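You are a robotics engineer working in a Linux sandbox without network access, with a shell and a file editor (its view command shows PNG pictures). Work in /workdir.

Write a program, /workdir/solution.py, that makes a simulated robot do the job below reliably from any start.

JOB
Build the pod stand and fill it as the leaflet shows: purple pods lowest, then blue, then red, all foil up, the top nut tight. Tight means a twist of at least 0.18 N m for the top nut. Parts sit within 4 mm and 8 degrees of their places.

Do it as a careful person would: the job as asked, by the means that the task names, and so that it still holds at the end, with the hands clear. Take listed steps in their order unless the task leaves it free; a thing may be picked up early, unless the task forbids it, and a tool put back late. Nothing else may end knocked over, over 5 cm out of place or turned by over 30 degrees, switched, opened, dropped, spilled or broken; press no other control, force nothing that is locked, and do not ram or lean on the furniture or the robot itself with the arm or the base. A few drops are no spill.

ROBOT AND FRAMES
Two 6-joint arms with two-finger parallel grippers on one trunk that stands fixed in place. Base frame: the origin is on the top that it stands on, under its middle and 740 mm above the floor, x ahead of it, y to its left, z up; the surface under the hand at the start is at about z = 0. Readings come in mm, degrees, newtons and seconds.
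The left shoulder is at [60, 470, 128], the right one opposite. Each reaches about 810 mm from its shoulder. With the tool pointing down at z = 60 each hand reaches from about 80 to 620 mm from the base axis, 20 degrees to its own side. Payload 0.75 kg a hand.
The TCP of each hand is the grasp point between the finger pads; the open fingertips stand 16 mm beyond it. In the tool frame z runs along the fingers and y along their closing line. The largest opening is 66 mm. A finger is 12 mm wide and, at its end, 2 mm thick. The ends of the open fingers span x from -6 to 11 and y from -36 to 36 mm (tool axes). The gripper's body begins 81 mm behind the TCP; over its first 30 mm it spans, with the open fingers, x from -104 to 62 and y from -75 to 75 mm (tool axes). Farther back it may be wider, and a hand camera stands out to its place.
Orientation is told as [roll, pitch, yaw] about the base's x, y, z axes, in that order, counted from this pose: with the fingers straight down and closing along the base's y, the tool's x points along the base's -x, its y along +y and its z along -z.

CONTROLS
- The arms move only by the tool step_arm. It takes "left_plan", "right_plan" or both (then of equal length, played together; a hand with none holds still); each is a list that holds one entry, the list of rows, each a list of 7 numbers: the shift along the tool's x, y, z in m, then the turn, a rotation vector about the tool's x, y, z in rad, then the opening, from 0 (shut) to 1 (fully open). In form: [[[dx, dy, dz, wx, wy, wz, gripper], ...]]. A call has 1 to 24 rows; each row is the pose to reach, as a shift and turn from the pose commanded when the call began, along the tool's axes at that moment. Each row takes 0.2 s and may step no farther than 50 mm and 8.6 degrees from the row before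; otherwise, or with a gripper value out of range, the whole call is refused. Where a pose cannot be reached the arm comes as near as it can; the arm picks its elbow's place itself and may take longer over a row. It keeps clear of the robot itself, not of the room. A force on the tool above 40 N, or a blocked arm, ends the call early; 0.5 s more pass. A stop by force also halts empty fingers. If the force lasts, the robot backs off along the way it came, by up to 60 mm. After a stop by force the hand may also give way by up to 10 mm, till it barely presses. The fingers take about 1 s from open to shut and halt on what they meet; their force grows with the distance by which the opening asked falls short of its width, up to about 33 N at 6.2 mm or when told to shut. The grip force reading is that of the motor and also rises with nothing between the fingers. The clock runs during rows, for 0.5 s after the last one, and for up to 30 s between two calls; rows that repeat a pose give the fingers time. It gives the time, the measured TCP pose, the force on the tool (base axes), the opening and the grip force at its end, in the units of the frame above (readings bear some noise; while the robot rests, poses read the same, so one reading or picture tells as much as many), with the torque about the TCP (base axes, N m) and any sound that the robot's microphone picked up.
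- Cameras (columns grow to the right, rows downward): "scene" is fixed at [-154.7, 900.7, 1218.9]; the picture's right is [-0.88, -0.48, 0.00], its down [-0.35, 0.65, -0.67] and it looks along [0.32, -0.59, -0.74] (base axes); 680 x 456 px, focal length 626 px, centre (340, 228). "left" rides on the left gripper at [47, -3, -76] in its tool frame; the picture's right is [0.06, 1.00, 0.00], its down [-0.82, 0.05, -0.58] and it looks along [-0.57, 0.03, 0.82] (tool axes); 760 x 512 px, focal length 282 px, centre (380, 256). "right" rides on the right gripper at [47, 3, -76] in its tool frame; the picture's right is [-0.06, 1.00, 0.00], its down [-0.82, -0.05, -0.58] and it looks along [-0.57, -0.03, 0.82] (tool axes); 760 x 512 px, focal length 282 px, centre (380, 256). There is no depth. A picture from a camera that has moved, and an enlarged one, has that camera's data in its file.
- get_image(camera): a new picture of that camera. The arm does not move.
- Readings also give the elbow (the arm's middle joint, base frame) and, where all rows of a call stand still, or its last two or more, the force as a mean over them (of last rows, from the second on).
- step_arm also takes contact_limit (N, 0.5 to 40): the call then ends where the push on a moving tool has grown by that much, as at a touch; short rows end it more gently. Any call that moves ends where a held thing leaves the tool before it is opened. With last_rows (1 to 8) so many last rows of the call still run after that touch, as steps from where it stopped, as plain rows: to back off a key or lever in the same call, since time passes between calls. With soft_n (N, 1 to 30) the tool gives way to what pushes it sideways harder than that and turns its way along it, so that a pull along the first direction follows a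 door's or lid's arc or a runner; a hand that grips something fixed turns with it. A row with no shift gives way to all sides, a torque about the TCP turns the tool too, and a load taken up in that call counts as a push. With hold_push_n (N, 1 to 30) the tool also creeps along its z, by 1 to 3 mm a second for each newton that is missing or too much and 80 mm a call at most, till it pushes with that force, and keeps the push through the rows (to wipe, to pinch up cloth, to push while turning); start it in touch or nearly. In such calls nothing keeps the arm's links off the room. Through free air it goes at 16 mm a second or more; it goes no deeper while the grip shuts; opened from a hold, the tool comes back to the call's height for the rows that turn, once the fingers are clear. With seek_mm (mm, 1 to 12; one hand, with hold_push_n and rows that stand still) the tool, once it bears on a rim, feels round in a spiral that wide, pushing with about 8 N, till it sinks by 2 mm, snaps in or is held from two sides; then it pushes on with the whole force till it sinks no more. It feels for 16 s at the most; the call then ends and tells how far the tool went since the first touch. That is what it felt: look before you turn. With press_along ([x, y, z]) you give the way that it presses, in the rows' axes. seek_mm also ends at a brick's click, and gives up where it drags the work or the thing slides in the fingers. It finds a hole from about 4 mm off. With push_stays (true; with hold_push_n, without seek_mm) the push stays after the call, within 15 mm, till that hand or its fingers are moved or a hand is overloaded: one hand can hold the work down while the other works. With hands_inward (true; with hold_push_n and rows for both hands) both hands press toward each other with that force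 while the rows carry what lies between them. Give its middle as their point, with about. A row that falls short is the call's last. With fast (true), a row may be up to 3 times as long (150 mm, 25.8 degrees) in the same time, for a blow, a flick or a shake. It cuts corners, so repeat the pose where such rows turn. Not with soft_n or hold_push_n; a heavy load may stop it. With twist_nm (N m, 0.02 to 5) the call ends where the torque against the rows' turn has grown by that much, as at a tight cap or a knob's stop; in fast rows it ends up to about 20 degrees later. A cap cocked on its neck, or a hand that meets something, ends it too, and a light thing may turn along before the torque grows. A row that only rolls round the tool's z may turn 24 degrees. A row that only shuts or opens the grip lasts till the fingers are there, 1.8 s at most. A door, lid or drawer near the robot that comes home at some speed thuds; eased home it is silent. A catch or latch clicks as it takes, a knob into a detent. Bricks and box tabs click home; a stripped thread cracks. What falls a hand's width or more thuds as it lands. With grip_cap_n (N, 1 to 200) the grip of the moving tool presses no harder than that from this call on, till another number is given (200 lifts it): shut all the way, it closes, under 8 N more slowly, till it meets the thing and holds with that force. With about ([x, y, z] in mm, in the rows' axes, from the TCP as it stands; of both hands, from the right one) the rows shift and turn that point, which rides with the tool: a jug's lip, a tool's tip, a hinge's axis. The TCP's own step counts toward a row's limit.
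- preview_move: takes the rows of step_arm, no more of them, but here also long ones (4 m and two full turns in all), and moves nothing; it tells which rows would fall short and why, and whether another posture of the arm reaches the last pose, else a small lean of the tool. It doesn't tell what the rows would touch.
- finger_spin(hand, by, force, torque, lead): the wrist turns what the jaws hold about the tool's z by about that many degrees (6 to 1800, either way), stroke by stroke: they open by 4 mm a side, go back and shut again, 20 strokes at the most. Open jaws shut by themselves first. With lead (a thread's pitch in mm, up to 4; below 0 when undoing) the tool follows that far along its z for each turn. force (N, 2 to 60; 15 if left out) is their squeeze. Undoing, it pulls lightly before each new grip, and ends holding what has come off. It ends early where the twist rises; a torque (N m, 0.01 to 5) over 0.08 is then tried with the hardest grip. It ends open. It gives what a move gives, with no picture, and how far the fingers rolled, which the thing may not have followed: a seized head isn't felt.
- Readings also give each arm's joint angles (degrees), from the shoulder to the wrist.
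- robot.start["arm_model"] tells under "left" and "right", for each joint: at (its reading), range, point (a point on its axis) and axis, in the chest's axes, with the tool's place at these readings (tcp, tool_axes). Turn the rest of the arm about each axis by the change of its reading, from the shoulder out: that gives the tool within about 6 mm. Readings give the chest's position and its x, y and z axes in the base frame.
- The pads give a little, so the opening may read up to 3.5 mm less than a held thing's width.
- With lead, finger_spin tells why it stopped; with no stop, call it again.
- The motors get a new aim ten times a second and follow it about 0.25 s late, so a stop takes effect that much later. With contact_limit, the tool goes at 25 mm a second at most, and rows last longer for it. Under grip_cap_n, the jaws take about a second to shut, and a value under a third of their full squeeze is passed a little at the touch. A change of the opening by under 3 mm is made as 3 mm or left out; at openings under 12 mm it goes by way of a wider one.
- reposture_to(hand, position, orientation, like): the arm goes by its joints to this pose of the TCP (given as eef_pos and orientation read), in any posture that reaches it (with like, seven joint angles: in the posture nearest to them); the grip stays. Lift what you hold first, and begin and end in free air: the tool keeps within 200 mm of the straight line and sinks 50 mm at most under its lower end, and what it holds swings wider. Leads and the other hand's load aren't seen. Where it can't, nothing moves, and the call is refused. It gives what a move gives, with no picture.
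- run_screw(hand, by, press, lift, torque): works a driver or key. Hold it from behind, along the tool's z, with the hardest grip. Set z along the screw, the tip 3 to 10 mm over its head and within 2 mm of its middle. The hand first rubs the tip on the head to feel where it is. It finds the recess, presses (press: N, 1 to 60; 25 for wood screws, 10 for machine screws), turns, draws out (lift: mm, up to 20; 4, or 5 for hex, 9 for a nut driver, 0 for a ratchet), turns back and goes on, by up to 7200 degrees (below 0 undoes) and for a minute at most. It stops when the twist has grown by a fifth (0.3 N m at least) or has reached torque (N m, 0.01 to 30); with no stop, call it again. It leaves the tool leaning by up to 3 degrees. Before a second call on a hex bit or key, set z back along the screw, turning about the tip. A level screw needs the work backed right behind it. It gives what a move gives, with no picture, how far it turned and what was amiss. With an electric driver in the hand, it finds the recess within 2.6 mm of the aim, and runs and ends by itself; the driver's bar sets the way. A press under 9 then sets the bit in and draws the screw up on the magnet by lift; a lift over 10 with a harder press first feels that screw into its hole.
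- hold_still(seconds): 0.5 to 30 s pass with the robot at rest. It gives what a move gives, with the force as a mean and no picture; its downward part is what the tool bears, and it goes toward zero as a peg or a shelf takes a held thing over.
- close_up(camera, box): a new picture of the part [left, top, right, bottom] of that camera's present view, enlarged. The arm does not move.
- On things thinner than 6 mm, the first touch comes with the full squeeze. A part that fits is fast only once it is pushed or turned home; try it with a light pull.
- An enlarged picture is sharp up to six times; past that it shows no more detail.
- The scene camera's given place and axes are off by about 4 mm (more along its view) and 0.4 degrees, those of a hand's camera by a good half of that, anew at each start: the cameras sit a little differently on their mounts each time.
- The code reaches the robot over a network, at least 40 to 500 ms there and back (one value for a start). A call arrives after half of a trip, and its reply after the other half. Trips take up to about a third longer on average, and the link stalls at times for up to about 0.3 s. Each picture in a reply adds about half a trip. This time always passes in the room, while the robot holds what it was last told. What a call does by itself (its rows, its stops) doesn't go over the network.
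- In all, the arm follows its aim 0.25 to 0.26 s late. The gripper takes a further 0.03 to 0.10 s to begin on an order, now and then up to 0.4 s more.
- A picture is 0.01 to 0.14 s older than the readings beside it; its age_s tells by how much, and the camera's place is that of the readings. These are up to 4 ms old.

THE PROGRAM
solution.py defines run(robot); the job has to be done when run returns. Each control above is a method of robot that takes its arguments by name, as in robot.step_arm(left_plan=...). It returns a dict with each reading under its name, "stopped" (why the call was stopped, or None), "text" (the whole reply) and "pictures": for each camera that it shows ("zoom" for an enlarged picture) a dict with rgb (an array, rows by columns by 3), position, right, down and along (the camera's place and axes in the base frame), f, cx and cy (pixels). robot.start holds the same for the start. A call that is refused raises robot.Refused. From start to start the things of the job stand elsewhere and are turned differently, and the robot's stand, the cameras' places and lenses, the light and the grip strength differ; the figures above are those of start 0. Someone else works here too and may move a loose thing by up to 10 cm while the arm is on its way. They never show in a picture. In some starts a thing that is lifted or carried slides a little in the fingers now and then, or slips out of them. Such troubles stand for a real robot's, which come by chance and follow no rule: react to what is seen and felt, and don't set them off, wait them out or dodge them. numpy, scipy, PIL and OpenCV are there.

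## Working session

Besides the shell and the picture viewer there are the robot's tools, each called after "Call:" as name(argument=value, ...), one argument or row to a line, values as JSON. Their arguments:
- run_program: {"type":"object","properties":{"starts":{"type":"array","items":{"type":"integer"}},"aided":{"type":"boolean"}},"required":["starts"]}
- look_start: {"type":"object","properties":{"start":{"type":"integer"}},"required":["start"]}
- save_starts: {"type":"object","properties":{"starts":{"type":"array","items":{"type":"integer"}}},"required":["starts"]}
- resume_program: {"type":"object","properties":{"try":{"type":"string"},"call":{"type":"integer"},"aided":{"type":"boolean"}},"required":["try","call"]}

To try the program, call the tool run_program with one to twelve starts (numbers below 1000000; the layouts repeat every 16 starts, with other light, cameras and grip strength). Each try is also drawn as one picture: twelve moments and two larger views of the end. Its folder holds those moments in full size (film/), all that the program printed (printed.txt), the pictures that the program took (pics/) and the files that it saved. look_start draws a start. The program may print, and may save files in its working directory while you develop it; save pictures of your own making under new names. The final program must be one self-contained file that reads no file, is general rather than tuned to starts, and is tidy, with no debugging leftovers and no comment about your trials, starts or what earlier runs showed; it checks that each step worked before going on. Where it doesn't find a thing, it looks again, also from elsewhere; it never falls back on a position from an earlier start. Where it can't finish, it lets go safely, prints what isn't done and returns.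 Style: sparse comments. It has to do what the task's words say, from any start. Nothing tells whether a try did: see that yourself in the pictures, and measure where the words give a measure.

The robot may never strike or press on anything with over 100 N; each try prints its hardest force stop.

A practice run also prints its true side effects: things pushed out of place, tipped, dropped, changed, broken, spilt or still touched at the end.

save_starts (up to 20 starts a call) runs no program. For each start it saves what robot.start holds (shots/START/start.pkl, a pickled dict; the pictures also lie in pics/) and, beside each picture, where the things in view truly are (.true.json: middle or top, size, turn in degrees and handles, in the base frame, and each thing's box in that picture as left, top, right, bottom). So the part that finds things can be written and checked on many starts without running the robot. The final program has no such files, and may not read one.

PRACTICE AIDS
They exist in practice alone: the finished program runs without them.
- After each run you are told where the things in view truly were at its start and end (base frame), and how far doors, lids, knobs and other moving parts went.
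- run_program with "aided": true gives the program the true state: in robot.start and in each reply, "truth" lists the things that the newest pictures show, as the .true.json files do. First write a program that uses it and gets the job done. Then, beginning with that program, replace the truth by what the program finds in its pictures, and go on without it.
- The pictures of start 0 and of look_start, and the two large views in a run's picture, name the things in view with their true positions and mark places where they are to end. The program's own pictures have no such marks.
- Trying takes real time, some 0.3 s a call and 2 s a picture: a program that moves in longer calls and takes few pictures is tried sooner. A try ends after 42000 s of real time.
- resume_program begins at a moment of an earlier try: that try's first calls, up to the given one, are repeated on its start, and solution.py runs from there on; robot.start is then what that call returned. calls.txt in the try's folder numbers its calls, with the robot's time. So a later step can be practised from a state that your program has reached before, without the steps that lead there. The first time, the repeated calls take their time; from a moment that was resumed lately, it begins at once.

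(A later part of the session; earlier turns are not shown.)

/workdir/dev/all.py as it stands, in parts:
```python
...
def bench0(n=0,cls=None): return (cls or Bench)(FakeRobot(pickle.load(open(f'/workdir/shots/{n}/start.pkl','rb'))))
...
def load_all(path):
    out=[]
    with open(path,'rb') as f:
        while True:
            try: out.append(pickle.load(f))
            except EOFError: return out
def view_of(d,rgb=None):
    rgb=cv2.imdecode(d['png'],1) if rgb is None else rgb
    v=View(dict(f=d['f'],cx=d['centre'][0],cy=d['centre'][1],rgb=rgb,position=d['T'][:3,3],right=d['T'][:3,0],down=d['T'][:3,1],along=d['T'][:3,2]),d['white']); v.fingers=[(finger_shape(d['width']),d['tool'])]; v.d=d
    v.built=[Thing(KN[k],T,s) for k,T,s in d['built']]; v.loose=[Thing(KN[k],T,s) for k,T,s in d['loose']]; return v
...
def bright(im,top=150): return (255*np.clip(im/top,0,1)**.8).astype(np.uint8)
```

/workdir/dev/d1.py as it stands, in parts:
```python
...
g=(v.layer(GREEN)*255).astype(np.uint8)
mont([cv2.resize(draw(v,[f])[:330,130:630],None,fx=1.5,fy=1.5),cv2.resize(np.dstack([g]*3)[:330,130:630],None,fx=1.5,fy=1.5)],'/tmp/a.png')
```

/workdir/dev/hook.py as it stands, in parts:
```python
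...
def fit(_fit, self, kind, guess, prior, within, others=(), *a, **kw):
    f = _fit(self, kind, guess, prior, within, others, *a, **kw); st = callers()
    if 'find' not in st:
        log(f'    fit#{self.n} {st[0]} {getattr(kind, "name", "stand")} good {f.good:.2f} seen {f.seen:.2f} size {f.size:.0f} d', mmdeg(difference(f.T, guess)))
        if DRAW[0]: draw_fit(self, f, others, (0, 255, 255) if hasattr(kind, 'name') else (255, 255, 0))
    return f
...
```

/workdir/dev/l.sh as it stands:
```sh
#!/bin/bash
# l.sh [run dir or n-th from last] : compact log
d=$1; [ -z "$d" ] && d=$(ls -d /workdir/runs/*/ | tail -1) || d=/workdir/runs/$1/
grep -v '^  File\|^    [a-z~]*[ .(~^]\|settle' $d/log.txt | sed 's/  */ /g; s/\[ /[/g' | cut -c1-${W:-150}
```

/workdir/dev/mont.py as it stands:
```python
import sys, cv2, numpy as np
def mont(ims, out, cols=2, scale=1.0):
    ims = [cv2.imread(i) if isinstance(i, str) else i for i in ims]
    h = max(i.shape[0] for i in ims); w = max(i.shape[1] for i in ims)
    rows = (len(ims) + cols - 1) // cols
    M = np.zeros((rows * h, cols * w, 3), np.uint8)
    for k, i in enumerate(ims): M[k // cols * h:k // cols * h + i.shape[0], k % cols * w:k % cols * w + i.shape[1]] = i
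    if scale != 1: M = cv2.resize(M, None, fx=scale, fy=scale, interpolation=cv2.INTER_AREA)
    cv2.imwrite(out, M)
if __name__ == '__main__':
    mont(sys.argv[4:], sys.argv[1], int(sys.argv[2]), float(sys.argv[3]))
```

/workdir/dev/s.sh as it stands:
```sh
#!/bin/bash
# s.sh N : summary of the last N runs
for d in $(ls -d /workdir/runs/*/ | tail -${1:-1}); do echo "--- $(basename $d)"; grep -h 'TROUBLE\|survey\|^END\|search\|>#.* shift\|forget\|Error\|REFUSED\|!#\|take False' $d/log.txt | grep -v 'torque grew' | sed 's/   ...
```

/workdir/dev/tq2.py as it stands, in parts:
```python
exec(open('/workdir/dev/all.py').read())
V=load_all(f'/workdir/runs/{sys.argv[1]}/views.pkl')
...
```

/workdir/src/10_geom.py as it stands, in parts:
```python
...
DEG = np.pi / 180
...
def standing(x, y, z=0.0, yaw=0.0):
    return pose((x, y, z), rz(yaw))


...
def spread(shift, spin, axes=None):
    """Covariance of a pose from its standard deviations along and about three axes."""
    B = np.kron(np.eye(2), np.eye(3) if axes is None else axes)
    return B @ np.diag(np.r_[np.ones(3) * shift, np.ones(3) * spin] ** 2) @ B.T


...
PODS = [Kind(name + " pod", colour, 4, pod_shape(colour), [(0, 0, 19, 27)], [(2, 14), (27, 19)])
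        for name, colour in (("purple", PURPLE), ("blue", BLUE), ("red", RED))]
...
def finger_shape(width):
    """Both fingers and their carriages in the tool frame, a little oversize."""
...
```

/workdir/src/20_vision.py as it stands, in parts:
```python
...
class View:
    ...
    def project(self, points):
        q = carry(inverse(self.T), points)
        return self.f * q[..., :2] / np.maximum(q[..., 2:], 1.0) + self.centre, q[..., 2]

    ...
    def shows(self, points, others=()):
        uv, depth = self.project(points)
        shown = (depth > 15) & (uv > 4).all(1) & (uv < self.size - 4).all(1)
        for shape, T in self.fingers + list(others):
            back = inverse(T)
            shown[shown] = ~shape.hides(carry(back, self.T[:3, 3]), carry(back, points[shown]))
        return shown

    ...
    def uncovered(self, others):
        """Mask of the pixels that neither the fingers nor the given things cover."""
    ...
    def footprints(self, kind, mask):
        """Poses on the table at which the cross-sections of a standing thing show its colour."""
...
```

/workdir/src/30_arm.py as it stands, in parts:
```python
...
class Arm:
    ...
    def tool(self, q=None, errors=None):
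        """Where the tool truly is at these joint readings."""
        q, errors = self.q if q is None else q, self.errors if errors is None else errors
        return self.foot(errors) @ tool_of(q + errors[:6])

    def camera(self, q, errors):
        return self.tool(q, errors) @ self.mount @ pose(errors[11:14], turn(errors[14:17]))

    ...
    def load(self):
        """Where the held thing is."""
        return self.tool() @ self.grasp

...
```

Call:
run_program(
  starts=[1,2,3,4],
)

```text
start 1: the program ran to its end; ended at 1406 s after 635 calls; force stops 0; side effects: none; picture: runs/030_start1/film.png
truly, at the start (base frame, mm): pod tier middle [206.0, 219.0, 7.0], turned -19.0 degrees; ristretto coffee pod middle [180.0, 81.0, 14.0], turned -99.0 degrees; ristretto coffee pod middle [96.0, -313.0, 14.0], turned 41.0 degrees; ristretto coffee pod middle [483.0, -165.0, 14.0], turned -79.0 degrees; ristretto coffee pod middle [463.0, -314.0, 14.0], turned -4.0 degrees; post middle [519.0, 42.0, 37.0], turned 119.0 degrees; pod tier middle [238.0, 450.0, 7.0], turned 95.0 degrees; lungo coffee pod middle [186.0, -228.0, 14.0], turned 175.0 degrees; lungo coffee pod middle [269.0, -282.0, 14.0], turned 5.0 degrees; lungo coffee pod middle [400.0, -124.0, 14.0], turned -156.0 degrees; lungo coffee pod middle [336.0, -262.0, 14.0], turned 74.0 degrees; post middle [335.0, 174.0, 37.0], turned 120.0 degrees; pod tier middle [555.0, 200.0, 7.0], turned 179.0 degrees; decaf coffee pod middle [405.0, -372.0, 14.0], turned -92.0 degrees; decaf coffee pod middle [487.0, -415.0, 14.0], turned 93.0 degrees; decaf coffee pod middle [211.0, -134.0, 14.0], turned -42.0 degrees
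truly, at the end (base frame, mm): pod tier middle [345.0, 20.0, 81.0], turned -4.0 degrees; ristretto coffee pod middle [346.0, 68.0, 34.0], turned -116.0 degrees; ristretto coffee pod middle [344.0, -27.0, 34.0], turned -52.0 degrees; ristretto coffee pod middle [298.0, 22.0, 34.0], turned 12.0 degrees; pod tier middle [345.0, 20.0, 139.0], turned 180.0 degrees; lungo coffee pod middle [348.0, 68.0, 91.0], turned -144.0 degrees; lungo coffee pod middle [298.0, 24.0, 92.0], turned 58.0 degrees; pod tier middle [345.0, 20.0, 23.0], turned 179.0 degrees; decaf coffee pod middle [298.0, 21.0, 150.0], turned 161.0 degrees; threaded post middle [345.0, 20.0, 183.0], turned -88.0 degrees; stand roof middle [345.0, 20.0, 198.0], turned -147.0 degrees; top nut middle [345.0, 20.0, 220.0], turned -100.0 degrees; pod stand leaflet middle [664.0, -270.0, 133.0], turned -90.0 degrees; lungo pod carton middle [695.0, 350.0, 50.0], turned -92.0 degrees; ristretto pod carton middle [695.0, 460.0, 50.0], turned -87.0 degrees; stand base middle [345.0, 20.0, 23.0], turned -90.0 degrees
The stand is built and filled, and its nut is tight.

start 2: the program ran to its end; ended at 1668 s after 690 calls; force stops 0; side effects: none; picture: runs/030_start2/film.png
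truly, at the start (base frame, mm): pod tier middle [146.0, 218.0, 7.0], turned 111.0 degrees; ristretto coffee pod middle [92.0, -331.0, 14.0], turned 45.0 degrees; ristretto coffee pod middle [495.0, -125.0, 14.0], turned 56.0 degrees; ristretto coffee pod middle [509.0, -364.0, 14.0], turned 31.0 degrees; ristretto coffee pod middle [298.0, -328.0, 14.0], turned -21.0 degrees; post middle [276.0, 91.0, 37.0], turned 174.0 degrees; pod tier middle [258.0, 414.0, 7.0], turned -163.0 degrees; lungo coffee pod middle [433.0, -363.0, 14.0], turned -66.0 degrees; lungo coffee pod middle [231.0, -183.0, 14.0], turned 60.0 degrees; lungo coffee pod middle [337.0, -206.0, 14.0], turned -148.0 degrees; lungo coffee pod middle [486.0, -438.0, 14.0], turned 81.0 degrees; post middle [377.0, 165.0, 37.0], turned -133.0 degrees; pod tier middle [619.0, 53.0, 7.0], turned 83.0 degrees; decaf coffee pod middle [329.0, -478.0, 14.0], turned 112.0 degrees; decaf coffee pod middle [389.0, -445.0, 14.0], turned 87.0 degrees; decaf coffee pod middle [480.0, -196.0, 14.0], turned -84.0 degrees
truly, at the end (base frame, mm): pod tier middle [345.0, -30.0, 23.0], turned 91.0 degrees; ristretto coffee pod middle [393.0, -29.0, 34.0], turned 72.0 degrees; ristretto coffee pod middle [298.0, -30.0, 34.0], turned 77.0 degrees; pod tier middle [345.0, -30.0, 81.0], turned 176.0 degrees; lungo coffee pod middle [392.0, -33.0, 92.0], turned 96.0 degrees; lungo coffee pod middle [341.0, -77.0, 92.0], turned -108.0 degrees; threaded post middle [345.0, -30.0, 183.0], turned 0.0 degrees; stand roof middle [344.0, -30.0, 198.0], turned 137.0 degrees; top nut middle [345.0, -30.0, 220.0], turned 149.0 degrees; pod stand leaflet middle [659.0, -328.0, 133.0], turned -90.0 degrees; ristretto pod carton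 middle [695.0, 410.0, 50.0], turned -87.0 degrees; stand base middle [345.0, -30.0, 23.0], turned -90.0 degrees; lungo pod carton middle [695.0, 300.0, 50.0], turned -92.0 degrees
Trying again: the tier does not enter its seat.
Trying again: the fingers missed the tier.
Trying again: the nut does not sit right.
Trying again: the nut is not seen on its stud.
The stand is built and filled, and its nut is tight.

start 3: the program ran to its end; ended at 1397 s after 684 calls; force stops 0; side effects: none; picture: runs/030_start3/film.png
truly, at the start (base frame, mm): pod tier middle [130.0, 160.0, 7.0], turned 72.0 degrees; ristretto coffee pod middle [283.0, -308.0, 14.0], turned 101.0 degrees; ristretto coffee pod middle [160.0, -7.0, 14.0], turned 14.0 degrees; ristretto coffee pod middle [474.0, 67.0, 14.0], turned -130.0 degrees; ristretto coffee pod middle [201.0, -455.0, 14.0], turned -134.0 degrees; post middle [415.0, -259.0, 37.0], turned 103.0 degrees; pod tier middle [296.0, 369.0, 7.0], turned -119.0 degrees; lungo coffee pod middle [282.0, -421.0, 14.0], turned 70.0 degrees; lungo coffee pod middle [291.0, -184.0, 14.0], turned -158.0 degrees; lungo coffee pod middle [459.0, -83.0, 14.0], turned 0.0 degrees; lungo coffee pod middle [427.0, -382.0, 14.0], turned 67.0 degrees; post middle [520.0, -181.0, 37.0], turned -111.0 degrees; pod tier middle [496.0, 236.0, 7.0], turned -95.0 degrees; decaf coffee pod middle [109.0, -113.0, 14.0], turned -73.0 degrees; decaf coffee pod middle [111.0, -233.0, 14.0], turned -71.0 degrees; decaf coffee pod middle [176.0, -127.0, 14.0], turned -7.0 degrees
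truly, at the end (base frame, mm): pod tier middle [345.0, 20.0, 81.0], turned -3.0 degrees; ristretto coffee pod middle [348.0, 68.0, 34.0], turned -5.0 degrees; ristretto coffee pod middle [393.0, 19.0, 34.0], turned -145.0 degrees; ristretto coffee pod middle [297.0, 22.0, 34.0], turned 107.0 degrees; post middle [345.0, 20.0, 125.0], turned 90.0 degrees; pod tier middle [345.0, 20.0, 139.0], turned -91.0 degrees; lungo coffee pod middle [298.0, 23.0, 91.0], turned 67.0 degrees; lungo coffee pod middle [348.0, 68.0, 92.0], turned 172.0 degrees; lungo coffee pod middle [392.0, 18.0, 92.0], turned 59.0 degrees; post middle [345.0, 20.0, 67.0], turned -91.0 degrees; pod tier middle [345.0, 20.0, 23.0], turned -92.0 degrees; decaf coffee pod middle [298.0, 21.0, 149.0], turned -17.0 degrees; decaf coffee pod middle [346.0, 68.0, 150.0], turned -147.0 degrees; threaded post middle [345.0, 20.0, 183.0], turned 91.0 degrees; stand roof middle [345.0, 21.0, 198.0], turned 9.0 degrees; top nut middle [345.0, 20.0, 220.0], turned 14.0 degrees
Trying again: stopped in row 6 (left hand): the held thing left the tool; the commanded pose is now the measured one.
The stand is built and filled, and its nut is tight.

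start 4: the program ran to its end; ended at 1257 s after 631 calls; force stops 0; side effects: none; picture: runs/030_start4/film.png
truly, at the start (base frame, mm): pod tier middle [175.0, 202.0, 7.0], turned -167.0 degrees; ristretto coffee pod middle [473.0, -475.0, 14.0], turned -139.0 degrees; ristretto coffee pod middle [176.0, -125.0, 14.0], turned 153.0 degrees; ristretto coffee pod middle [396.0, -478.0, 14.0], turned -154.0 degrees; ristretto coffee pod middle [352.0, -148.0, 14.0], turned -177.0 degrees; post middle [420.0, -87.0, 37.0], turned 160.0 degrees; pod tier middle [248.0, 484.0, 7.0], turned 79.0 degrees; lungo coffee pod middle [460.0, -171.0, 14.0], turned 177.0 degrees; lungo coffee pod middle [410.0, -245.0, 14.0], turned 135.0 degrees; lungo coffee pod middle [223.0, 22.0, 14.0], turned -115.0 degrees; lungo coffee pod middle [259.0, -250.0, 14.0], turned 173.0 degrees; post middle [506.0, 61.0, 37.0], turned 3.0 degrees; pod tier middle [457.0, 205.0, 7.0], turned -74.0 degrees; decaf coffee pod middle [290.0, -453.0, 14.0], turned 78.0 degrees; decaf coffee pod middle [488.0, -359.0, 14.0], turned -3.0 degrees; decaf coffee pod middle [282.0, -111.0, 14.0], turned 158.0 degrees
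truly, at the end (base frame, mm): pod tier middle [345.0, 20.0, 81.0], turned 176.0 degrees; ristretto coffee pod middle [298.0, 21.0, 34.0], turned -108.0 degrees; ristretto coffee pod middle [344.0, -29.0, 34.0], turned 168.0 degrees; pod tier middle [345.0, 20.0, 139.0], turned -3.0 degrees; lungo coffee pod middle [341.0, -27.0, 92.0], turned -171.0 degrees; lungo coffee pod middle [298.0, 23.0, 92.0], turned -119.0 degrees; pod tier middle [345.0, 20.0, 23.0], turned -91.0 degrees; decaf coffee pod middle [298.0, 23.0, 150.0], turned 13.0 degrees; decaf coffee pod middle [342.0, -27.0, 150.0], turned 140.0 degrees; threaded post middle [345.0, 20.0, 183.0], turned 0.0 degrees; stand roof middle [345.0, 20.0, 198.0], turned -39.0 degrees; top nut middle [345.0, 20.0, 220.0], turned 72.0 degrees; pod stand leaflet middle [667.0, -284.0, 133.0], turned -90.0 degrees; stand base middle [345.0, 20.0, 23.0], turned -90.0 degrees; lungo pod carton middle [695.0, 350.0, 50.0], turned -92.0 degrees; ristretto pod carton middle [695.0, 460.0, 50.0], turned -87.0 degrees
The stand is built and filled, and its nut is tight.
```

```bash
cd /workdir; dev/s.sh 4
```

```text
--- 030_start1
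 #40 survey 21 things; missing [] surplus []
END #635 t 1405.5 cpu 138
--- 030_start2
 #40 survey 20 things; missing ['purple pod'] surplus []
TROUBLE #56 the tier does not enter its seat
 >#119 forget purple pod [511.5 -136.9 0. ] lean 0['take', 'fetch', 'advance']
 #119 take False w 66.1 q [44.2 45.1 45.9 -18.6 89.2 88. ]
 >#119 search purple pod
TROUBLE #226 the fingers missed the tier
TROUBLE #547 the nut does not sit right
TROUBLE #551 the nut is not seen on its stud
END #690 t 1668.1 cpu 172
--- 030_start3
 #40 survey 21 things; missing [] surplus []
 !#79 step_arm stopped in row 6 (left hand): the held thing left the tool; the commanded pose is now the measured one ['stopped in row 6 (left hand): the held thing left 
TROUBLE #79 stopped in row 6 (left hand): the held thing left the tool; the commanded pose is now the measured one
END #684 t 1397.0 cpu 138
--- 030_start4
 #40 survey 21 things; missing [] surplus []
 #379 take False w 66.0 q [12.4 7. 108. 2.1 46.1 -1.6]
END #631 t 1256.5 cpu 140
```

```bash
cd /workdir && W=170 dev/l.sh 030_start2 | sed -n '1,40p'; echo ...; W=170 dev/l.sh 030_start2 | grep -B12 -A14 'TROUBLE #226'
```

```text
== #0 t 0 cpu 0 built 0 loose 0 
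 #40 survey 20 things; missing ['purple pod'] surplus []
 left [-0.5 0.6 0.1 3.5 2. 1.3 0.1 0.9 3.2]
 right [0.6 0.4 -0.3 -0.5 -0.2 2.2 -0.1 -0.9 3.1]
== #40 t 74.2 cpu 37 built 1 loose 19 
 >#40 take tier [140.1 222.7 0. ] lean 0 left tilt 11 heading -23 cost 4.3
 fit#43 sight tier good 0.59 seen 0.97 size 1355 d [0.9 -3.3 2.6 -0.2 -0. -0.1]
 #46 set_fingers w 32.8 gf 22.6 F [1.5 -1. 2.8] M [-10. 8. 4.]
 #47 take True w 32.8 q [-78.4 -13.7 136.3 7.3 49.2 -63.8]
== #47 t 120.6 cpu 39 built 1 loose 19 tier held
 fit#50 sight_held tier good 0.57 seen 0.70 size 1770 d [-1.6 1. 2.2 0.2 0.4 -0.1]
 fit#50 sight_held tier good 0.58 seen 0.70 size 1770 d [-1.6 1. 2.3 0.2 0.4 -0.1]
 fit#50 sight_stand stand good 0.96 seen 0.17 size 194 d [-1.1 2. 1. -0.2 0. -0.4]
 #54 rub r 1.5 [2.3 -2.6 2.3 -1.2 -0.7 0.1] w 32.4 gf 21.7 F [4.7 -10.9 2.8] M [7. 5. 3.]
 #55 rub r 2.5 [0.4 0.5 1.3 -0.2 -0.4 0.3] w 32.2 gf 21.8 F [3.5 -6.8 4.1] M [22. 15. -4.]
 #56 rub r 4 [2.4 -3.1 2.4 -1.2 -0.6 0.3] w 32.2 gf 22.0 F [4.8 -9.8 3.2] M [11. 10. -1.]
TROUBLE #56 the tier does not enter its seat
 #57 set_fingers w 32.2 gf 22.0 F [5.1 -9.9 4.6] M [15. 6. 0.]
 >#58 inspect 
 fit#61 sight_stand stand good 0.86 seen 0.89 size 829 d [-0.6 -0.6 1.1 -0.1 0.1 -0.9]
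 #61 inspect built 1
== #61 t 159.0 cpu 43 built 1 loose 19 tier held
 fit#64 sight_held tier good 0.56 seen 0.69 size 1757 d [-0. 0. -0. -0.6 -0.6 -0.1]
 fit#64 sight_held tier good 0.58 seen 0.69 size 1756 d [-0. 0. -0. -0.6 -0.6 -0.1]
 fit#64 sight_stand stand good 0.97 seen 0.23 size 261 d [-0.6 2.6 1.2 -0. 0. 0.1]
 #67 rub r 1.5 [-0.2 0.3 -7.3 0.2 -0. -0.1] w 32.0 gf 22.0 F [4.8 -10.6 -2. ] M [-3. 1. -6.]
 #68 touch [-0.6 -0.2 4.1 -0.2 -0. 0.1] w 32.0 gf 21.8 F [1.8 -5.1 10.4] M [90. 26. -2.]
 #69 set_fingers w 40.7 gf 0.0 F [-3.9 5.6 4. ] M [10. -8. 1.]
 #72 set_fingers w 66.1 gf 0.0 F [0.6 -0.3 -2.1] M [9. 0. 6.]
 fit#73 sight_stand stand good 0.91 seen 0.54 size 591 d [0.1 0.2 1.4 -0.1 -0. -0.2]
 fit#73 judge tier good 0.65 seen 0.94 size 1326 d [0.2 -0.3 1. 0.4 0.2 0.3]
== #73 t 190.5 cpu 46 built 2 loose 19 
 >#73 take purple pod [512.6 -362. 0. ] lean 0 right tilt 19 heading 16 cost 0.5
 fit#76 sight purple pod good 0.77 seen 1.00 size 309 d [0. 0.1 -0. 0.1 0.3 -0. ]
 #80 set_fingers w 37.1 gf 6.0 F [1.3 0.4 2.1] M [-3. 13. 4.]
 #81 take True w 37.1 q [12.8 12.8 102.7 1.4 45.5 -5.1]
== #81 t 217.9 cpu 54 built 2 loose 18 purple pod held
 fit#84 sight_held purple pod good 0.84 seen 1.00 size 484 d [-1.4 -2.1 1.4 -1.9 1.3 0. ]
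 fit#84 sight_stand stand good 0.56 seen 0.64 size 1559 d [1.1 -2.8 1.4 0.3 0.5 0.4]
 #87 touch [-0.8 -0.3 0.3 -0.1 0.1 -0.1] w 37.1 gf 6.6 F [-0.4 0.9 3. ] M [-10. 2. -5.]
...
 #215 set_fingers w 65.9 gf 0.1 F [1.6 2. -1.5] M [-10. 10. 6.]
 fit#216 sight_stand stand good 0.70 seen 0.56 size 1470 d [0.3 -0.2 1.5 -0.4 0.7 0.5]
 fit#216 judge post good 0.90 seen 1.00 size 565 d [-0.4 -1.2 0.4 1. -0.8 -1.1]
 fit#216 judge purple pod good 0.96 seen 0.71 size 269 d [0.4 0.2 -0.4 -0.6 -1.1 -0. ]
 fit#216 judge purple pod good 0.95 seen 0.35 size 85 d [0.8 0.2 0.5 -1.1 -1.7 -0. ]
 fit#216 judge purple pod good 0.92 seen 0.70 size 215 d [0.6 0.6 -0.7 -0.2 -0.1 -0. ]
 fit#216 judge purple pod good 1.00 seen 0.44 size 162 d [-0.2 -0.6 1.1 0.4 -0.1 -0. ]
== #216 t 508.3 cpu 89 built 7 loose 14 
 >#216 take tier [619. 59.8 0. ] lean 0 left tilt 33 heading -51 cost 3.0
 fit#219 sight tier good 0.57 seen 0.94 size 1426 d [-3.2 0.7 1.3 0.1 0.1 -0.4]
 #226 set_fingers w 35.3 gf 22.0 F [-12.8 8.1 1.3] M [-2. -6. -1.]
 #226 take raised Trouble: the fingers missed the tier
TROUBLE #226 the fingers missed the tier
 #227 set_fingers w 45.2 gf 0.0 F [-3.4 2.9 2.8] M [5. -5. -11.]
 >#230 inspect 
 fit#232 sight_stand stand good 0.67 seen 0.90 size 1837 d [-0.5 1.6 1.1 -0. -0.1 -0.4]
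 fit#232 judge tier good 0.46 seen 0.48 size 490 d [-0.1 0.3 1.8 0.4 -0.3 0.3]
 fit#232 judge purple pod good 0.95 seen 0.73 size 203 d [0.5 1.1 0.9 0.3 -0.5 -0. ]
 fit#232 judge purple pod good 1.00 seen 0.73 size 204 d [-1.3 2.1 4.8 0.5 0.2 -0. ]
 fit#232 judge purple pod good 0.98 seen 0.70 size 154 d [0.4 0.5 -0.1 0.2 0.4 0. ]
 fit#232 judge purple pod good 0.85 seen 0.53 size 110 d [1.2 0.1 0.3 0.7 -0.6 0. ]
 fit#232 judge post good 0.86 seen 1.00 size 426 d [-0.6 0.8 3.1 -0.6 -0.5 1.1]
 fit#235 sight_stand stand good 0.66 seen 0.89 size 1853 d [1.2 -1.5 2.4 -0.3 0.7 0.2]
 fit#235 judge purple pod good 0.95 seen 0.53 size 114 d [0.1 0.9 -1.1 -0.4 -0. -0. ]
 fit#235 judge post good 0.88 seen 1.00 size 436 d [-0.5 -1.3 1.4 1.2 -1.3 0.5]
 #235 inspect built 7
== #235 t 551.9 cpu 94 built 7 loose 14 
```

```bash
cd /workdir && W=170 dev/l.sh 030_start2 | grep -B18 -A30 'TROUBLE #547'; echo; echo ==== 3;  W=170 dev/l.sh 030_start3 | grep -B12 -A24 'TROUBLE #79'
```

```text
 #522 set_fingers w 40.9 gf 0.0 F [4.3 -8.4 7.7] M [10. 1. 2.]
 #525 set_fingers w 66.1 gf 0.0 F [-0.2 2.5 -4.8] M [-7. 0. -9.]
 fit#526 sight_stand stand good 0.95 seen 0.03 size 45 d [0.5 -0.4 0.3 0. 0. -0. ]
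 fit#526 judge lid good 0.83 seen 0.79 size 712 d [0.1 0.7 2.2 -0.3 -0.2 0. ]
== #526 t 1193.2 cpu 156 built 20 loose 1 
 >#526 take nut [380.9 -131.7 0. ] lean 0 right tilt 33 heading 90 cost 1.6
 fit#529 sight nut good 0.93 seen 1.00 size 240 d [0. 0. 0.1 0.2 -0. 0. ]
 #535 set_fingers w 26.8 gf 21.4 F [4.8 3.9 -0.4] M [-8. 10. 5.]
 #536 take True w 26.8 q [34.8 15.3 106. 39.1 45.6 -80.8]
== #536 t 1216.6 cpu 157 built 20 loose 0 nut held
 fit#539 sight_held nut good 0.76 seen 1.00 size 321 d [-0.9 -1.6 1.2 -0.7 0.6 0. ]
 fit#539 sight_stand stand good 0.91 seen 0.62 size 800 d [0.3 -2.9 1.6 0.4 -0.4 -0. ]
 #541 rub r 1.5 [-0.1 0.7 -4.1 0.4 -0.2 0.2] w 26.8 gf 21.7 F [-4.6 -6. -2. ] M [3. -5. 4.]
 #542 touch [0.4 0.9 3.3 0.5 -0.3 -0.2] w 26.8 gf 21.9 F [0.8 0.1 4.6] M [2. 12. 6.]
 #543 set_fingers w 36.7 gf 0.1 F [0.9 1.4 0. ] M [-3. -4. -3.]
 #546 set_fingers w 65.9 gf 0.2 F [0.1 -0.5 -3.1] M [8. -15. 7.]
 fit#547 sight_stand stand good 0.92 seen 0.49 size 580 d [-0.1 0.6 1.5 0.5 -0.2 -0. ]
 fit#547 judge nut good 0.50 seen 1.00 size 245 d [0.2 0.4 0.8 -0.2 0.1 0. ]
TROUBLE #547 the nut does not sit right
 >#547 inspect 
 fit#549 sight_stand stand good 0.83 seen 0.74 size 758 d [0. 0.3 1.6 -0.1 0.2 -2.8]
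 fit#549 judge lid good 0.91 seen 0.83 size 683 d [0. -0. 0.1 -0.1 0.1 0. ]
 fit#549 judge nut good 0.61 seen 1.00 size 203 d [-0.2 -0.5 0.9 0.1 -0.2 0. ]
 #549 inspect built 21
== #549 t 1245.1 cpu 159 built 21 loose 0 
 >#549 strokes 
 fit#551 sight_stand stand good 0.81 seen 0.63 size 818 d [0.5 0. 1.8 -0. 0.2 0. ]
 fit#551 sight_nut nut good 0.56 seen 1.00 size 238 d [-0.2 -0.3 0.4 -0.2 0.1 -0. ]
 #551 sight_nut raised Trouble: the nut is not seen on its stud
TROUBLE #551 the nut is not seen on its stud
 >#551 inspect 
 fit#553 sight_stand stand good 0.89 seen 0.73 size 689 d [-0.5 -0.2 1.3 -0.2 0.3 1. ]
 fit#553 judge lid good 0.99 seen 0.71 size 511 d [-0. -0.1 -0.3 0.3 -0.2 -0. ]
 fit#553 judge nut good 0.58 seen 1.00 size 171 d [0.1 0.2 -0.4 -0.8 0.5 0. ]
 fit#556 sight_stand stand good 0.85 seen 0.58 size 643 d [0.4 2.3 2.2 0.1 0.1 -0. ]
 fit#556 judge nut good 0.73 seen 1.00 size 184 d [0.1 0.1 -0. 0.7 0.2 0. ]
 #556 inspect built 21
== #556 t 1261.1 cpu 162 built 21 loose 0 
 >#556 strokes 
 fit#559 sight_stand stand good 0.82 seen 0.63 size 825 d [-0.1 -2.1 1.8 0. 0.2 -0. ]
 fit#559 sight_nut nut good 0.63 seen 1.00 size 246 d [-0.3 -0.4 0.5 -0.4 0.1 0. ]
 #559 sight_nut 7.82
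 #564 set_fingers w 26.8 gf 22.1 F [-4.5 -3.9 -0.2] M [-9. -6. 6.]
 #566 set_fingers w 43.9 gf 0.1 F [-1.2 -2.6 -0.5] M [-2. -1. -4.]
 #566 stroke 105 tq 0.15 stopped False
 fit#567 sight_stand stand good 0.83 seen 0.63 size 1060 d [-1.7 -0.2 1.5 0.2 -0.4 -0. ]
 fit#567 sight_nut nut good 0.82 seen 1.00 size 323 d [0.3 -0. -0.5 0. 0.8 -0. ]
 #567 sight_nut 7.37
 #570 set_fingers w 27.0 gf 22.5 F [6.3 6. 2.3] M [-7. 13. 11.]

==== 3
 fit#64 sight_stand stand good 0.91 seen 0.50 size 584 d [-0.3 0.3 1.2 -0. 0.1 -0.4]
 fit#64 judge tier good 0.65 seen 0.87 size 1324 d [0.2 -0.2 0.8 0.1 0.1 0.6]
== #64 t 137.1 cpu 43 built 2 loose 19 
 >#64 take purple pod [470.9 68.2 0. ] lean 0 left tilt 19 heading -43 cost 0.4
 fit#66 sight purple pod good 0.81 seen 1.00 size 318 d [-0.1 0. -0.3 0.2 0.2 -0. ]
 #72 set_fingers w 37.3 gf 5.2 F [-5. 4.1 0.6] M [2. 1. 7.]
 #73 take True w 37.3 q [-45.5 33.7 69.1 1.8 55.9 -3.6]
== #73 t 158.3 cpu 50 built 2 loose 18 purple pod held
 fit#76 sight_held purple pod good 0.85 seen 1.00 size 505 d [-0.9 1.5 1.4 0.7 0.4 -0. ]
 fit#76 sight_stand stand good 0.84 seen 0.48 size 1105 d [0.4 -0.5 1.6 0.5 0.4 -0.3]
 !#79 step_arm stopped in row 6 (left hand): the held thing left the tool; the commanded pose is now the measured one ['stopped in row 6 (left hand): the held thing left 
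 #79 touch [0.5 -0.9 1.8 -0.2 -0.1 0.1] w 34.4 gf 7.0 F [1.4 -1.4 1.2] M [10. -2. 0.]
TROUBLE #79 stopped in row 6 (left hand): the held thing left the tool; the commanded pose is now the measured one
 #81 set_fingers w 34.4 gf 7.2 F [-0.4 1.9 -0.3] M [0. -12. -3.]
 >#83 inspect 
 fit#86 sight_stand stand good 0.77 seen 0.96 size 1715 d [-0.3 -1. 0.9 -0.1 -0. 0.2]
 fit#86 judge tier good 0.72 seen 0.94 size 1109 d [-0. 0. 0.2 0.1 0.1 0.1]
 #86 inspect built 2
== #86 t 180.1 cpu 52 built 2 loose 18 purple pod held
 fit#89 sight_held purple pod good 0.84 seen 0.86 size 458 d [-2.8 -0.6 5.2 -3.6 3.5 0. ]
 fit#89 sight_stand stand good 0.69 seen 0.55 size 1714 d [-0.1 1.7 1.2 -0.5 -0.4 -0. ]
 #95 touch [-0.4 0. 1.8 0.1 -0.1 -0.3] w 34.4 gf 7.5 F [0.5 0.3 3.3] M [8. 4. -3.]
 #96 touch [-0.2 -0.2 3.6 -0.2 -0.2 0. ] w 34.4 gf 7.4 F [-0.2 -0.3 2.8] M [8. 9. -1.]
 #97 rub r 1 [1. -1.6 2.6 -0.9 -0.5 0.4] w 34.3 gf 7.3 F [0. -2.2 4.3] M [8. 18. 1.]
 #98 rub r 1.5 [1.4 -2. 0.9 -0.9 -0.4 0.2] w 34.2 gf 6.7 F [2.1 -3.7 4.9] M [11. 14. 1.]
 #99 set_fingers w 46.9 gf 0.1 F [3.3 -1.6 4.3] M [5. 13. -8.]
 #102 set_fingers w 66.0 gf 0.1 F [-0.2 0.5 -2.7] M [3. 10. 6.]
 fit#103 sight_stand stand good 0.71 seen 0.60 size 1576 d [0.1 -0.4 1.1 0. -0.1 -3.1]
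 fit#103 judge purple pod good 0.99 seen 0.71 size 250 d [0.6 1.1 0.2 0.7 0.9 0. ]
== #103 t 215.5 cpu 53 built 3 loose 18 
 >#103 take purple pod [151.9 -7. 0. ] lean 0 right tilt 19 heading 79 cost 0.5
 fit#106 sight purple pod good 0.78 seen 1.00 size 305 d [-0. -0.2 0.2 -0.4 0.1 0. ]
 #113 set_fingers w 37.2 gf 5.9 F [0.5 1.4 0. ] M [-14. 0. 4.]
 #114 take True w 37.2 q [78. 15.7 98.7 0.2 46.5 -0.1]
== #114 t 241.2 cpu 58 built 3 loose 17 purple pod held
 fit#117 sight_held purple pod good 0.77 seen 0.97 size 442 d [-0.9 -0.7 1.6 -1.6 1.1 -0. ]
 fit#117 sight_stand stand good 0.61 seen 0.53 size 1713 d [-0.8 -2.3 1.7 -0.7 -0.1 0.9]
```

```bash
cd /workdir && W=170 dev/l.sh 030_start2 | grep -A22 '>#11[0-9] take purple pod \[511' | cut -c1-150; cat > dev/ov.py <<'EOF'
# ov.py run n n n ... : montage of overlays (or raw pictures)
exec(open('/workdir/dev/all.py').read())
import os
run=sys.argv[1]; V=None; ims=[]
for a in sys.argv[2:]:
    raw=a.endswith('r'); n=int(a.rstrip('r')); f=f'/workdir/runs/{run}/ov_{n:04d}.jpg'
    if os.path.exists(f) and not raw: im=cv2.imread(f)
    else:
        V=V or load_all(f'/workdir/runs/{run}/views.pkl'); im=cv2.imdecode(min(V,key=lambda d:abs(d['n']-n))['png'],1)[...,::-1]
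    im=bright(im,max(np.percentile(im,97),120)).copy(); cv2.putText(im,str(n),(5,20),0,.7,(0,0,255),2); ims.append(im)
while len(ims)%2 and len(ims)>1: ims.append(ims[0]*0)
if os.path.exists('/tmp/a.png'): os.remove('/tmp/a.png')
cv2.imwrite('/tmp/a.png',np.vstack([np.hstack(ims[i:i+2]) for i in range(0,len(ims),2)]))
EOF
python dev/ov.py 030_start2 119 219 547 50
```

```text
 >#117 take purple pod [511.5 -136.9 0. ] lean 0 right tilt 19 heading -45 cost 1.3
 fit#119 sight purple pod good 0.00 seen 0.47 size 148 d [0. 0.2 -0. -0. 0. -0. ]
 >#119 forget purple pod [511.5 -136.9 0. ] lean 0['take', 'fetch', 'advance']
 #119 take False w 66.1 q [44.2 45.1 45.9 -18.6 89.2 88. ]
== #119 t 296.4 cpu 64 built 4 loose 16 
 >#119 search purple pod
 fallen#121 purple pod None
 fallen#123 purple pod None
 fallen#125 purple pod None
 fallen#127 purple pod None
 fallen#129 purple pod None
 fallen#131 purple pod None
 fallen#133 purple pod None
 fallen#135 purple pod None
 fallen#137 purple pod None
 fallen#139 purple pod None
 fallen#141 purple pod None
 fallen#143 purple pod None
 fallen#146 purple pod None
== #148 t 367.8 cpu 77 built 4 loose 17 
 >#148 take purple pod [496. -122.5 0. ] lean 0 right tilt 19 heading 31 cost 0.5
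 fit#151 sight purple pod good 0.80 seen 1.00 size 312 d [-0.1 -0. -0.5 -0.1 0.4 -0. ]
 #158 set_fingers w 37.3 gf 6.4 F [-0.4 0.3 0.3] M [5. -5. 6.]
```

View /tmp/a.png

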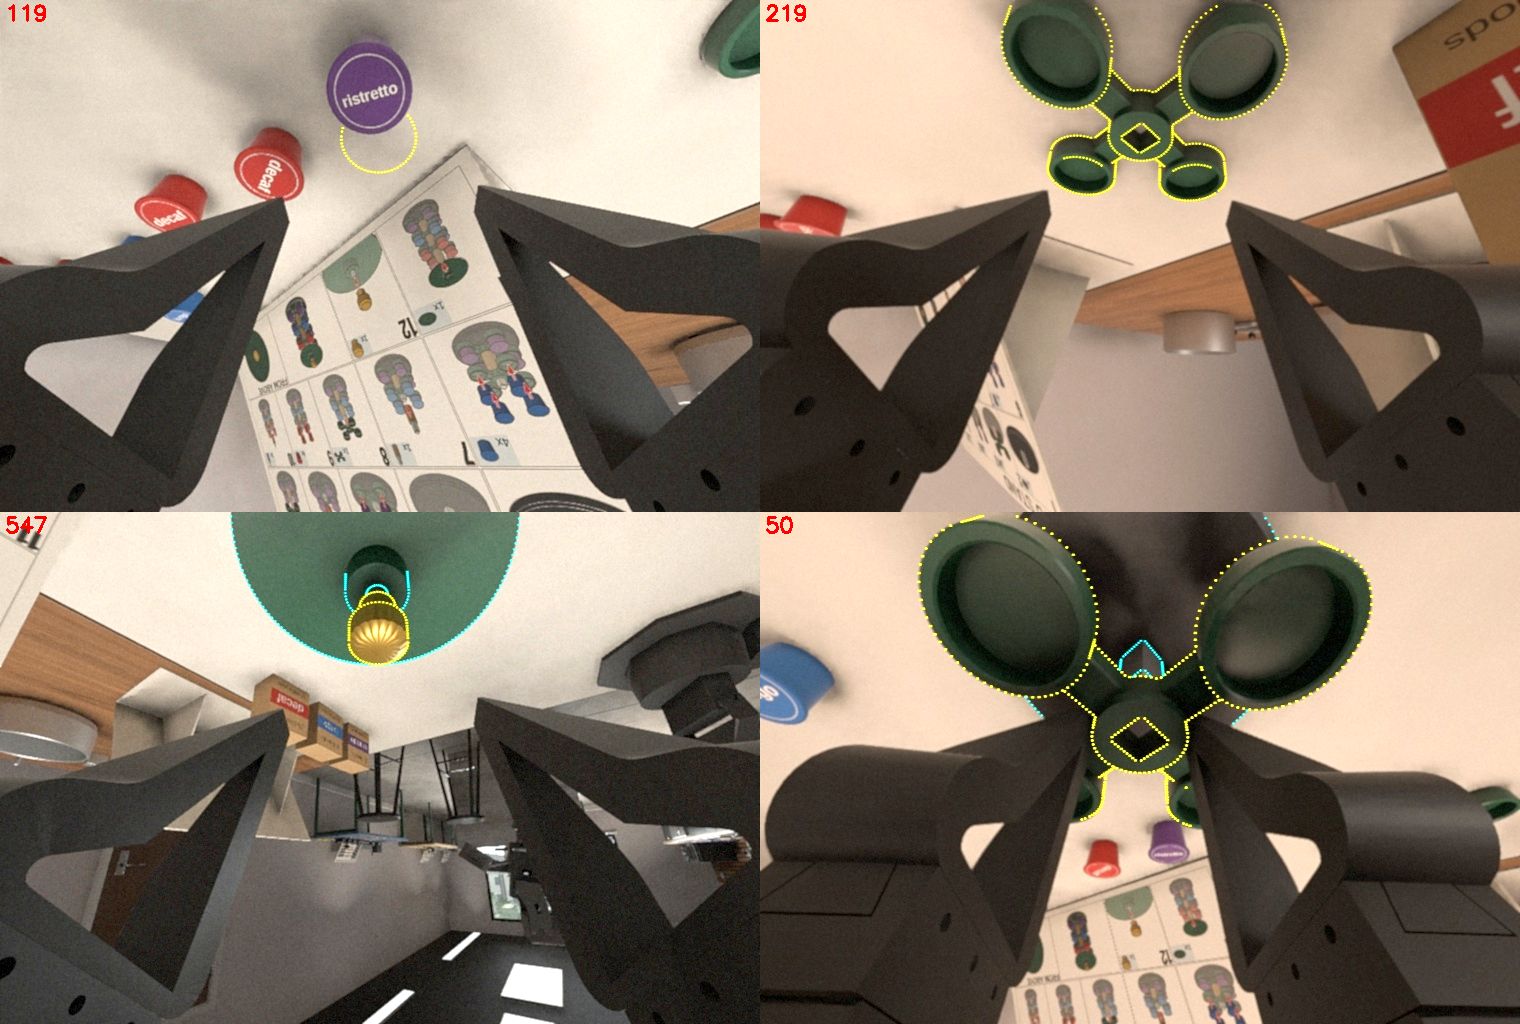

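```bash
cd /workdir && grep -A8 'fit#219' runs/030_start2/log.txt | cut -c1-140; grep -A14 '== #235' runs/030_start2/log.txt | cut -c1-140; cat > dev/sv.py <<'EOF'
exec(open('/workdir/dev/all.py').read())
NAME={'pod tier':'tier','ristretto coffee pod':'purple pod','lungo coffee pod':'blue pod','decaf coffee pod':'red pod','post':'post'}
def truth(n):
    out={}
    for f in glob.glob(f'/workdir/shots/{n%16}/**/*.true.json',recursive=True):
        j=json.load(open(f)); j=j if isinstance(j,list) else j.get('things',j)
        for t in j:
            if t['name'] in NAME: out[NAME[t['name']],tuple(t['centre'][:2])]=1
    return list(out)
if __name__=='__main__':
  for run in sys.argv[1:]:
    n=int(run.split('start')[1]); S=load_all(f'/workdir/runs/{run}/states.pkl')[1][2]
    err=[]
    for k,c in truth(n):
        d,t=min(((np.hypot(*(T[:2,3]-c)),(T[:2,3]-c,s)) for kk,T,s in S['loose'] if kk==k),key=lambda r:r[0]); err.append(d)
        if d>7: print('  ',k,c,t)
    print(run,np.round(sorted(err),0))
EOF
python dev/sv.py 030_start1 030_start2 030_start3 030_start4
```

```text
    fit#219 sight tier good 0.57 seen 0.94 size 1426 d [-3.2  0.7  1.3  0.1  0.1 -0.4]
  #220 settle [ 0.2  0.8 -0.6  0.  -0.4 -0.3]
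  #225 settle [ 0.5 -0.4  0.9 -0.3 -0.4  0.2]
  #226 set_fingers w 35.3 gf 22.0 F [-12.8   8.1   1.3] M [-2. -6. -1.]
  #226 take raised Trouble: the fingers missed the tier
TROUBLE #226 the fingers missed the tier
  #227 set_fingers w 45.2 gf 0.0 F [-3.4  2.9  2.8] M [  5.  -5. -11.]
 >#230 inspect 
    fit#232 sight_stand stand good 0.67 seen 0.90 size 1837 d [-0.5  1.6  1.1 -0.  -0.1 -0.4]
== #235 t 551.9 cpu 94 built 7 loose 14 
 >#235 take tier [250.9 420.3   0. ] lean 0 left tilt 11 heading -27 cost 3.0
    fit#238 sight tier good 0.57 seen 1.00 size 1419 d [-0.  -0.2  2.2  0.3  0.2  0.1]
  #239 settle [ 0.8 -0.9  0.8 -0.4 -0.3 -0.1]
  #241 settle [-0.4 -0.   0.2  0.   0.1 -0. ]
  #242 set_fingers w 32.6 gf 21.4 F [ 2.8 -0.5  3. ] M [ 2. 23. -8.]
  #243 take True w 32.6 q [-11.3 -30.8 150.2  -6.9  47.9  14.9]
== #243 t 571.5 cpu 96 built 7 loose 13 tier held
    fit#245 sight_held tier good 0.54 seen 0.70 size 1757 d [-1.7  1.2  1.8  0.6  0.3  0.1]
    fit#245 sight_held tier good 0.55 seen 0.70 size 1761 d [-1.7  1.2  1.8  0.6  0.3  0.1]
    fit#245 sight_stand stand good 0.52 seen 0.38 size 967 d [-1.5  1.9  1.1  0.2 -0.2 -0.9]
  #250 settle [-0.9  0.8 -0.8 -0.2  0.  -0.1]
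  #251 rub r 1.5 [ 0.8  0.4 -6.6  0.1  0.  -0.1] w 32.2 gf 21.1 F [  5.9 -11.    0.5] M [-9. -2. -1.]
  #252 touch [-0.5 -0.6  3.8 -0.2  0.1 -0.4] w 32.2 gf 21.5 F [ 0.3 -2.   9.3] M [33. 10.  0.]
  #253 set_fingers w 41.2 gf 0.0 F [0.4 0.2 1.9] M [ 6.  5. -6.]
030_start1 [0. 0. 1. 1. 1. 1. 2. 2. 2. 2. 2. 3. 3. 3. 4. 5.]
   tier (146.0, 218.0) (array([-5.95,  4.72]), np.float64(793.8486324326273))
   purple pod (92.0, -331.0) (array([206.35,   4.07]), np.float64(260.5234792013971))
   tier (258.0, 414.0) (array([-7.13,  6.28]), np.float64(739.4744845145592))
   post (377.0, 165.0) (array([-4.2 ,  5.83]), np.float64(347.08867571291114))
   tier (619.0, 53.0) (array([1.45, 7.14]), np.float64(518.4777844252615))
030_start2 [  1.   2.   2.   2.   2.   3.   4.   4.   5.   6.   6.   7.   7.   8.  10. 206.]
   purple pod (160.0, -7.0) (array([-8.12,  0.01]), np.float64(294.1223399028959))
   purple pod (201.0, -455.0) (array([-6.4 , -3.23]), np.float64(145.93212243867166))
030_start3 [3. 4. 4. 5. 6. 6. 6. 6. 7. 7. 7. 7. 7. 7. 7. 8.]
   tier (175.0, 202.0) (array([5.62, 4.88]), np.float64(748.7688335986975))
   purple pod (473.0, -475.0) (array([9.61, 3.45]), np.float64(144.49489135106614))
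   purple pod (176.0, -125.0) (array([7.49, 1.81]), np.float64(238.39518673701394))
   purple pod (396.0, -478.0) (array([10.15,  2.83]), np.float64(139.72176188691856))
   purple pod (352.0, -148.0) (array([9.12, 4.33]), np.float64(210.61241355768044))
   post (420.0, -87.0) (array([7.53, 3.23]), np.float64(265.5757141217408))
   tier (248.0, 484.0) (array([4.22, 6.26]), np.float64(738.8418927235277))
   blue pod (460.0, -171.0) (array([8.16, 3.16]), np.float64(145.8995539531935))
   blue pod (410.0, -245.0) (array([8.55, 2.98]), np.float64(247.44971777643113))
   blue pod (223.0, 22.0) (array([6.24, 4.26]), np.float64(231.1096520179323))
   blue pod (259.0, -250.0) (array([8.19, 2.6 ]), np.float64(189.02184626546443))
   post (506.0, 61.0) (array([8.52, 5.47]), np.float64(215.4968610460549))
   tier (457.0, 205.0) (array([7.21, 5.15]), np.float64(820.2173555176998))
   red pod (290.0, -453.0) (array([9.29, 1.92]), np.float64(176.16593387947904))
   red pod (488.0, -359.0) (array([9.81, 2.99]), np.float64(223.5478161518005))
   red pod (282.0, -111.0) (array([7.75, 4.65]), np.float64(237.36240632257693))
030_start4 [ 7.  8.  8.  8.  8.  9.  9.  9.  9.  9.  9. 10. 10. 10. 10. 11.]
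```

```bash
cd /workdir && python - <<'EOF'
exec(open('/workdir/dev/all.py').read())
V=load_all('/workdir/runs/030_start2/views.pkl'); S=load_all('/workdir/runs/030_start2/states.pkl')
b=bench0(2); 
for a,d in zip(b.arms,S[1][2]['arms']): a.errors=d['errors']; a.mount=d['mount']
for d in V:
    if d['side']=='right' and (d['n']<=40 or 119<d['n']<=148):
        v=view_of(d); a=b.arms[1]; v.T=a.camera(d['q'],a.errors); v.fingers=[(finger_shape(66),a.tool(d['q']))]
        P=np.array([[92,-331,14.]]); uv,dep=v.project(P)
        if v.shows(P)[0]:
            f=v.fit(PODS[0],standing(92,-331),spread((15,15,3),(.9*DEG,.9*DEG,10*DEG)),7)
            g=[G[:2,3] for G in v.footprints(PODS[0],v.uncovered(()))]
            print(d['n'],uv,dep,'good %.2f seen %.2f size %.0f'%(f.good,f.seen,f.size),f.T[:3,3],g)
EOF
python dev/ov.py 030_start2 38r 40r 146r 148r
```

```text
(no output)
```

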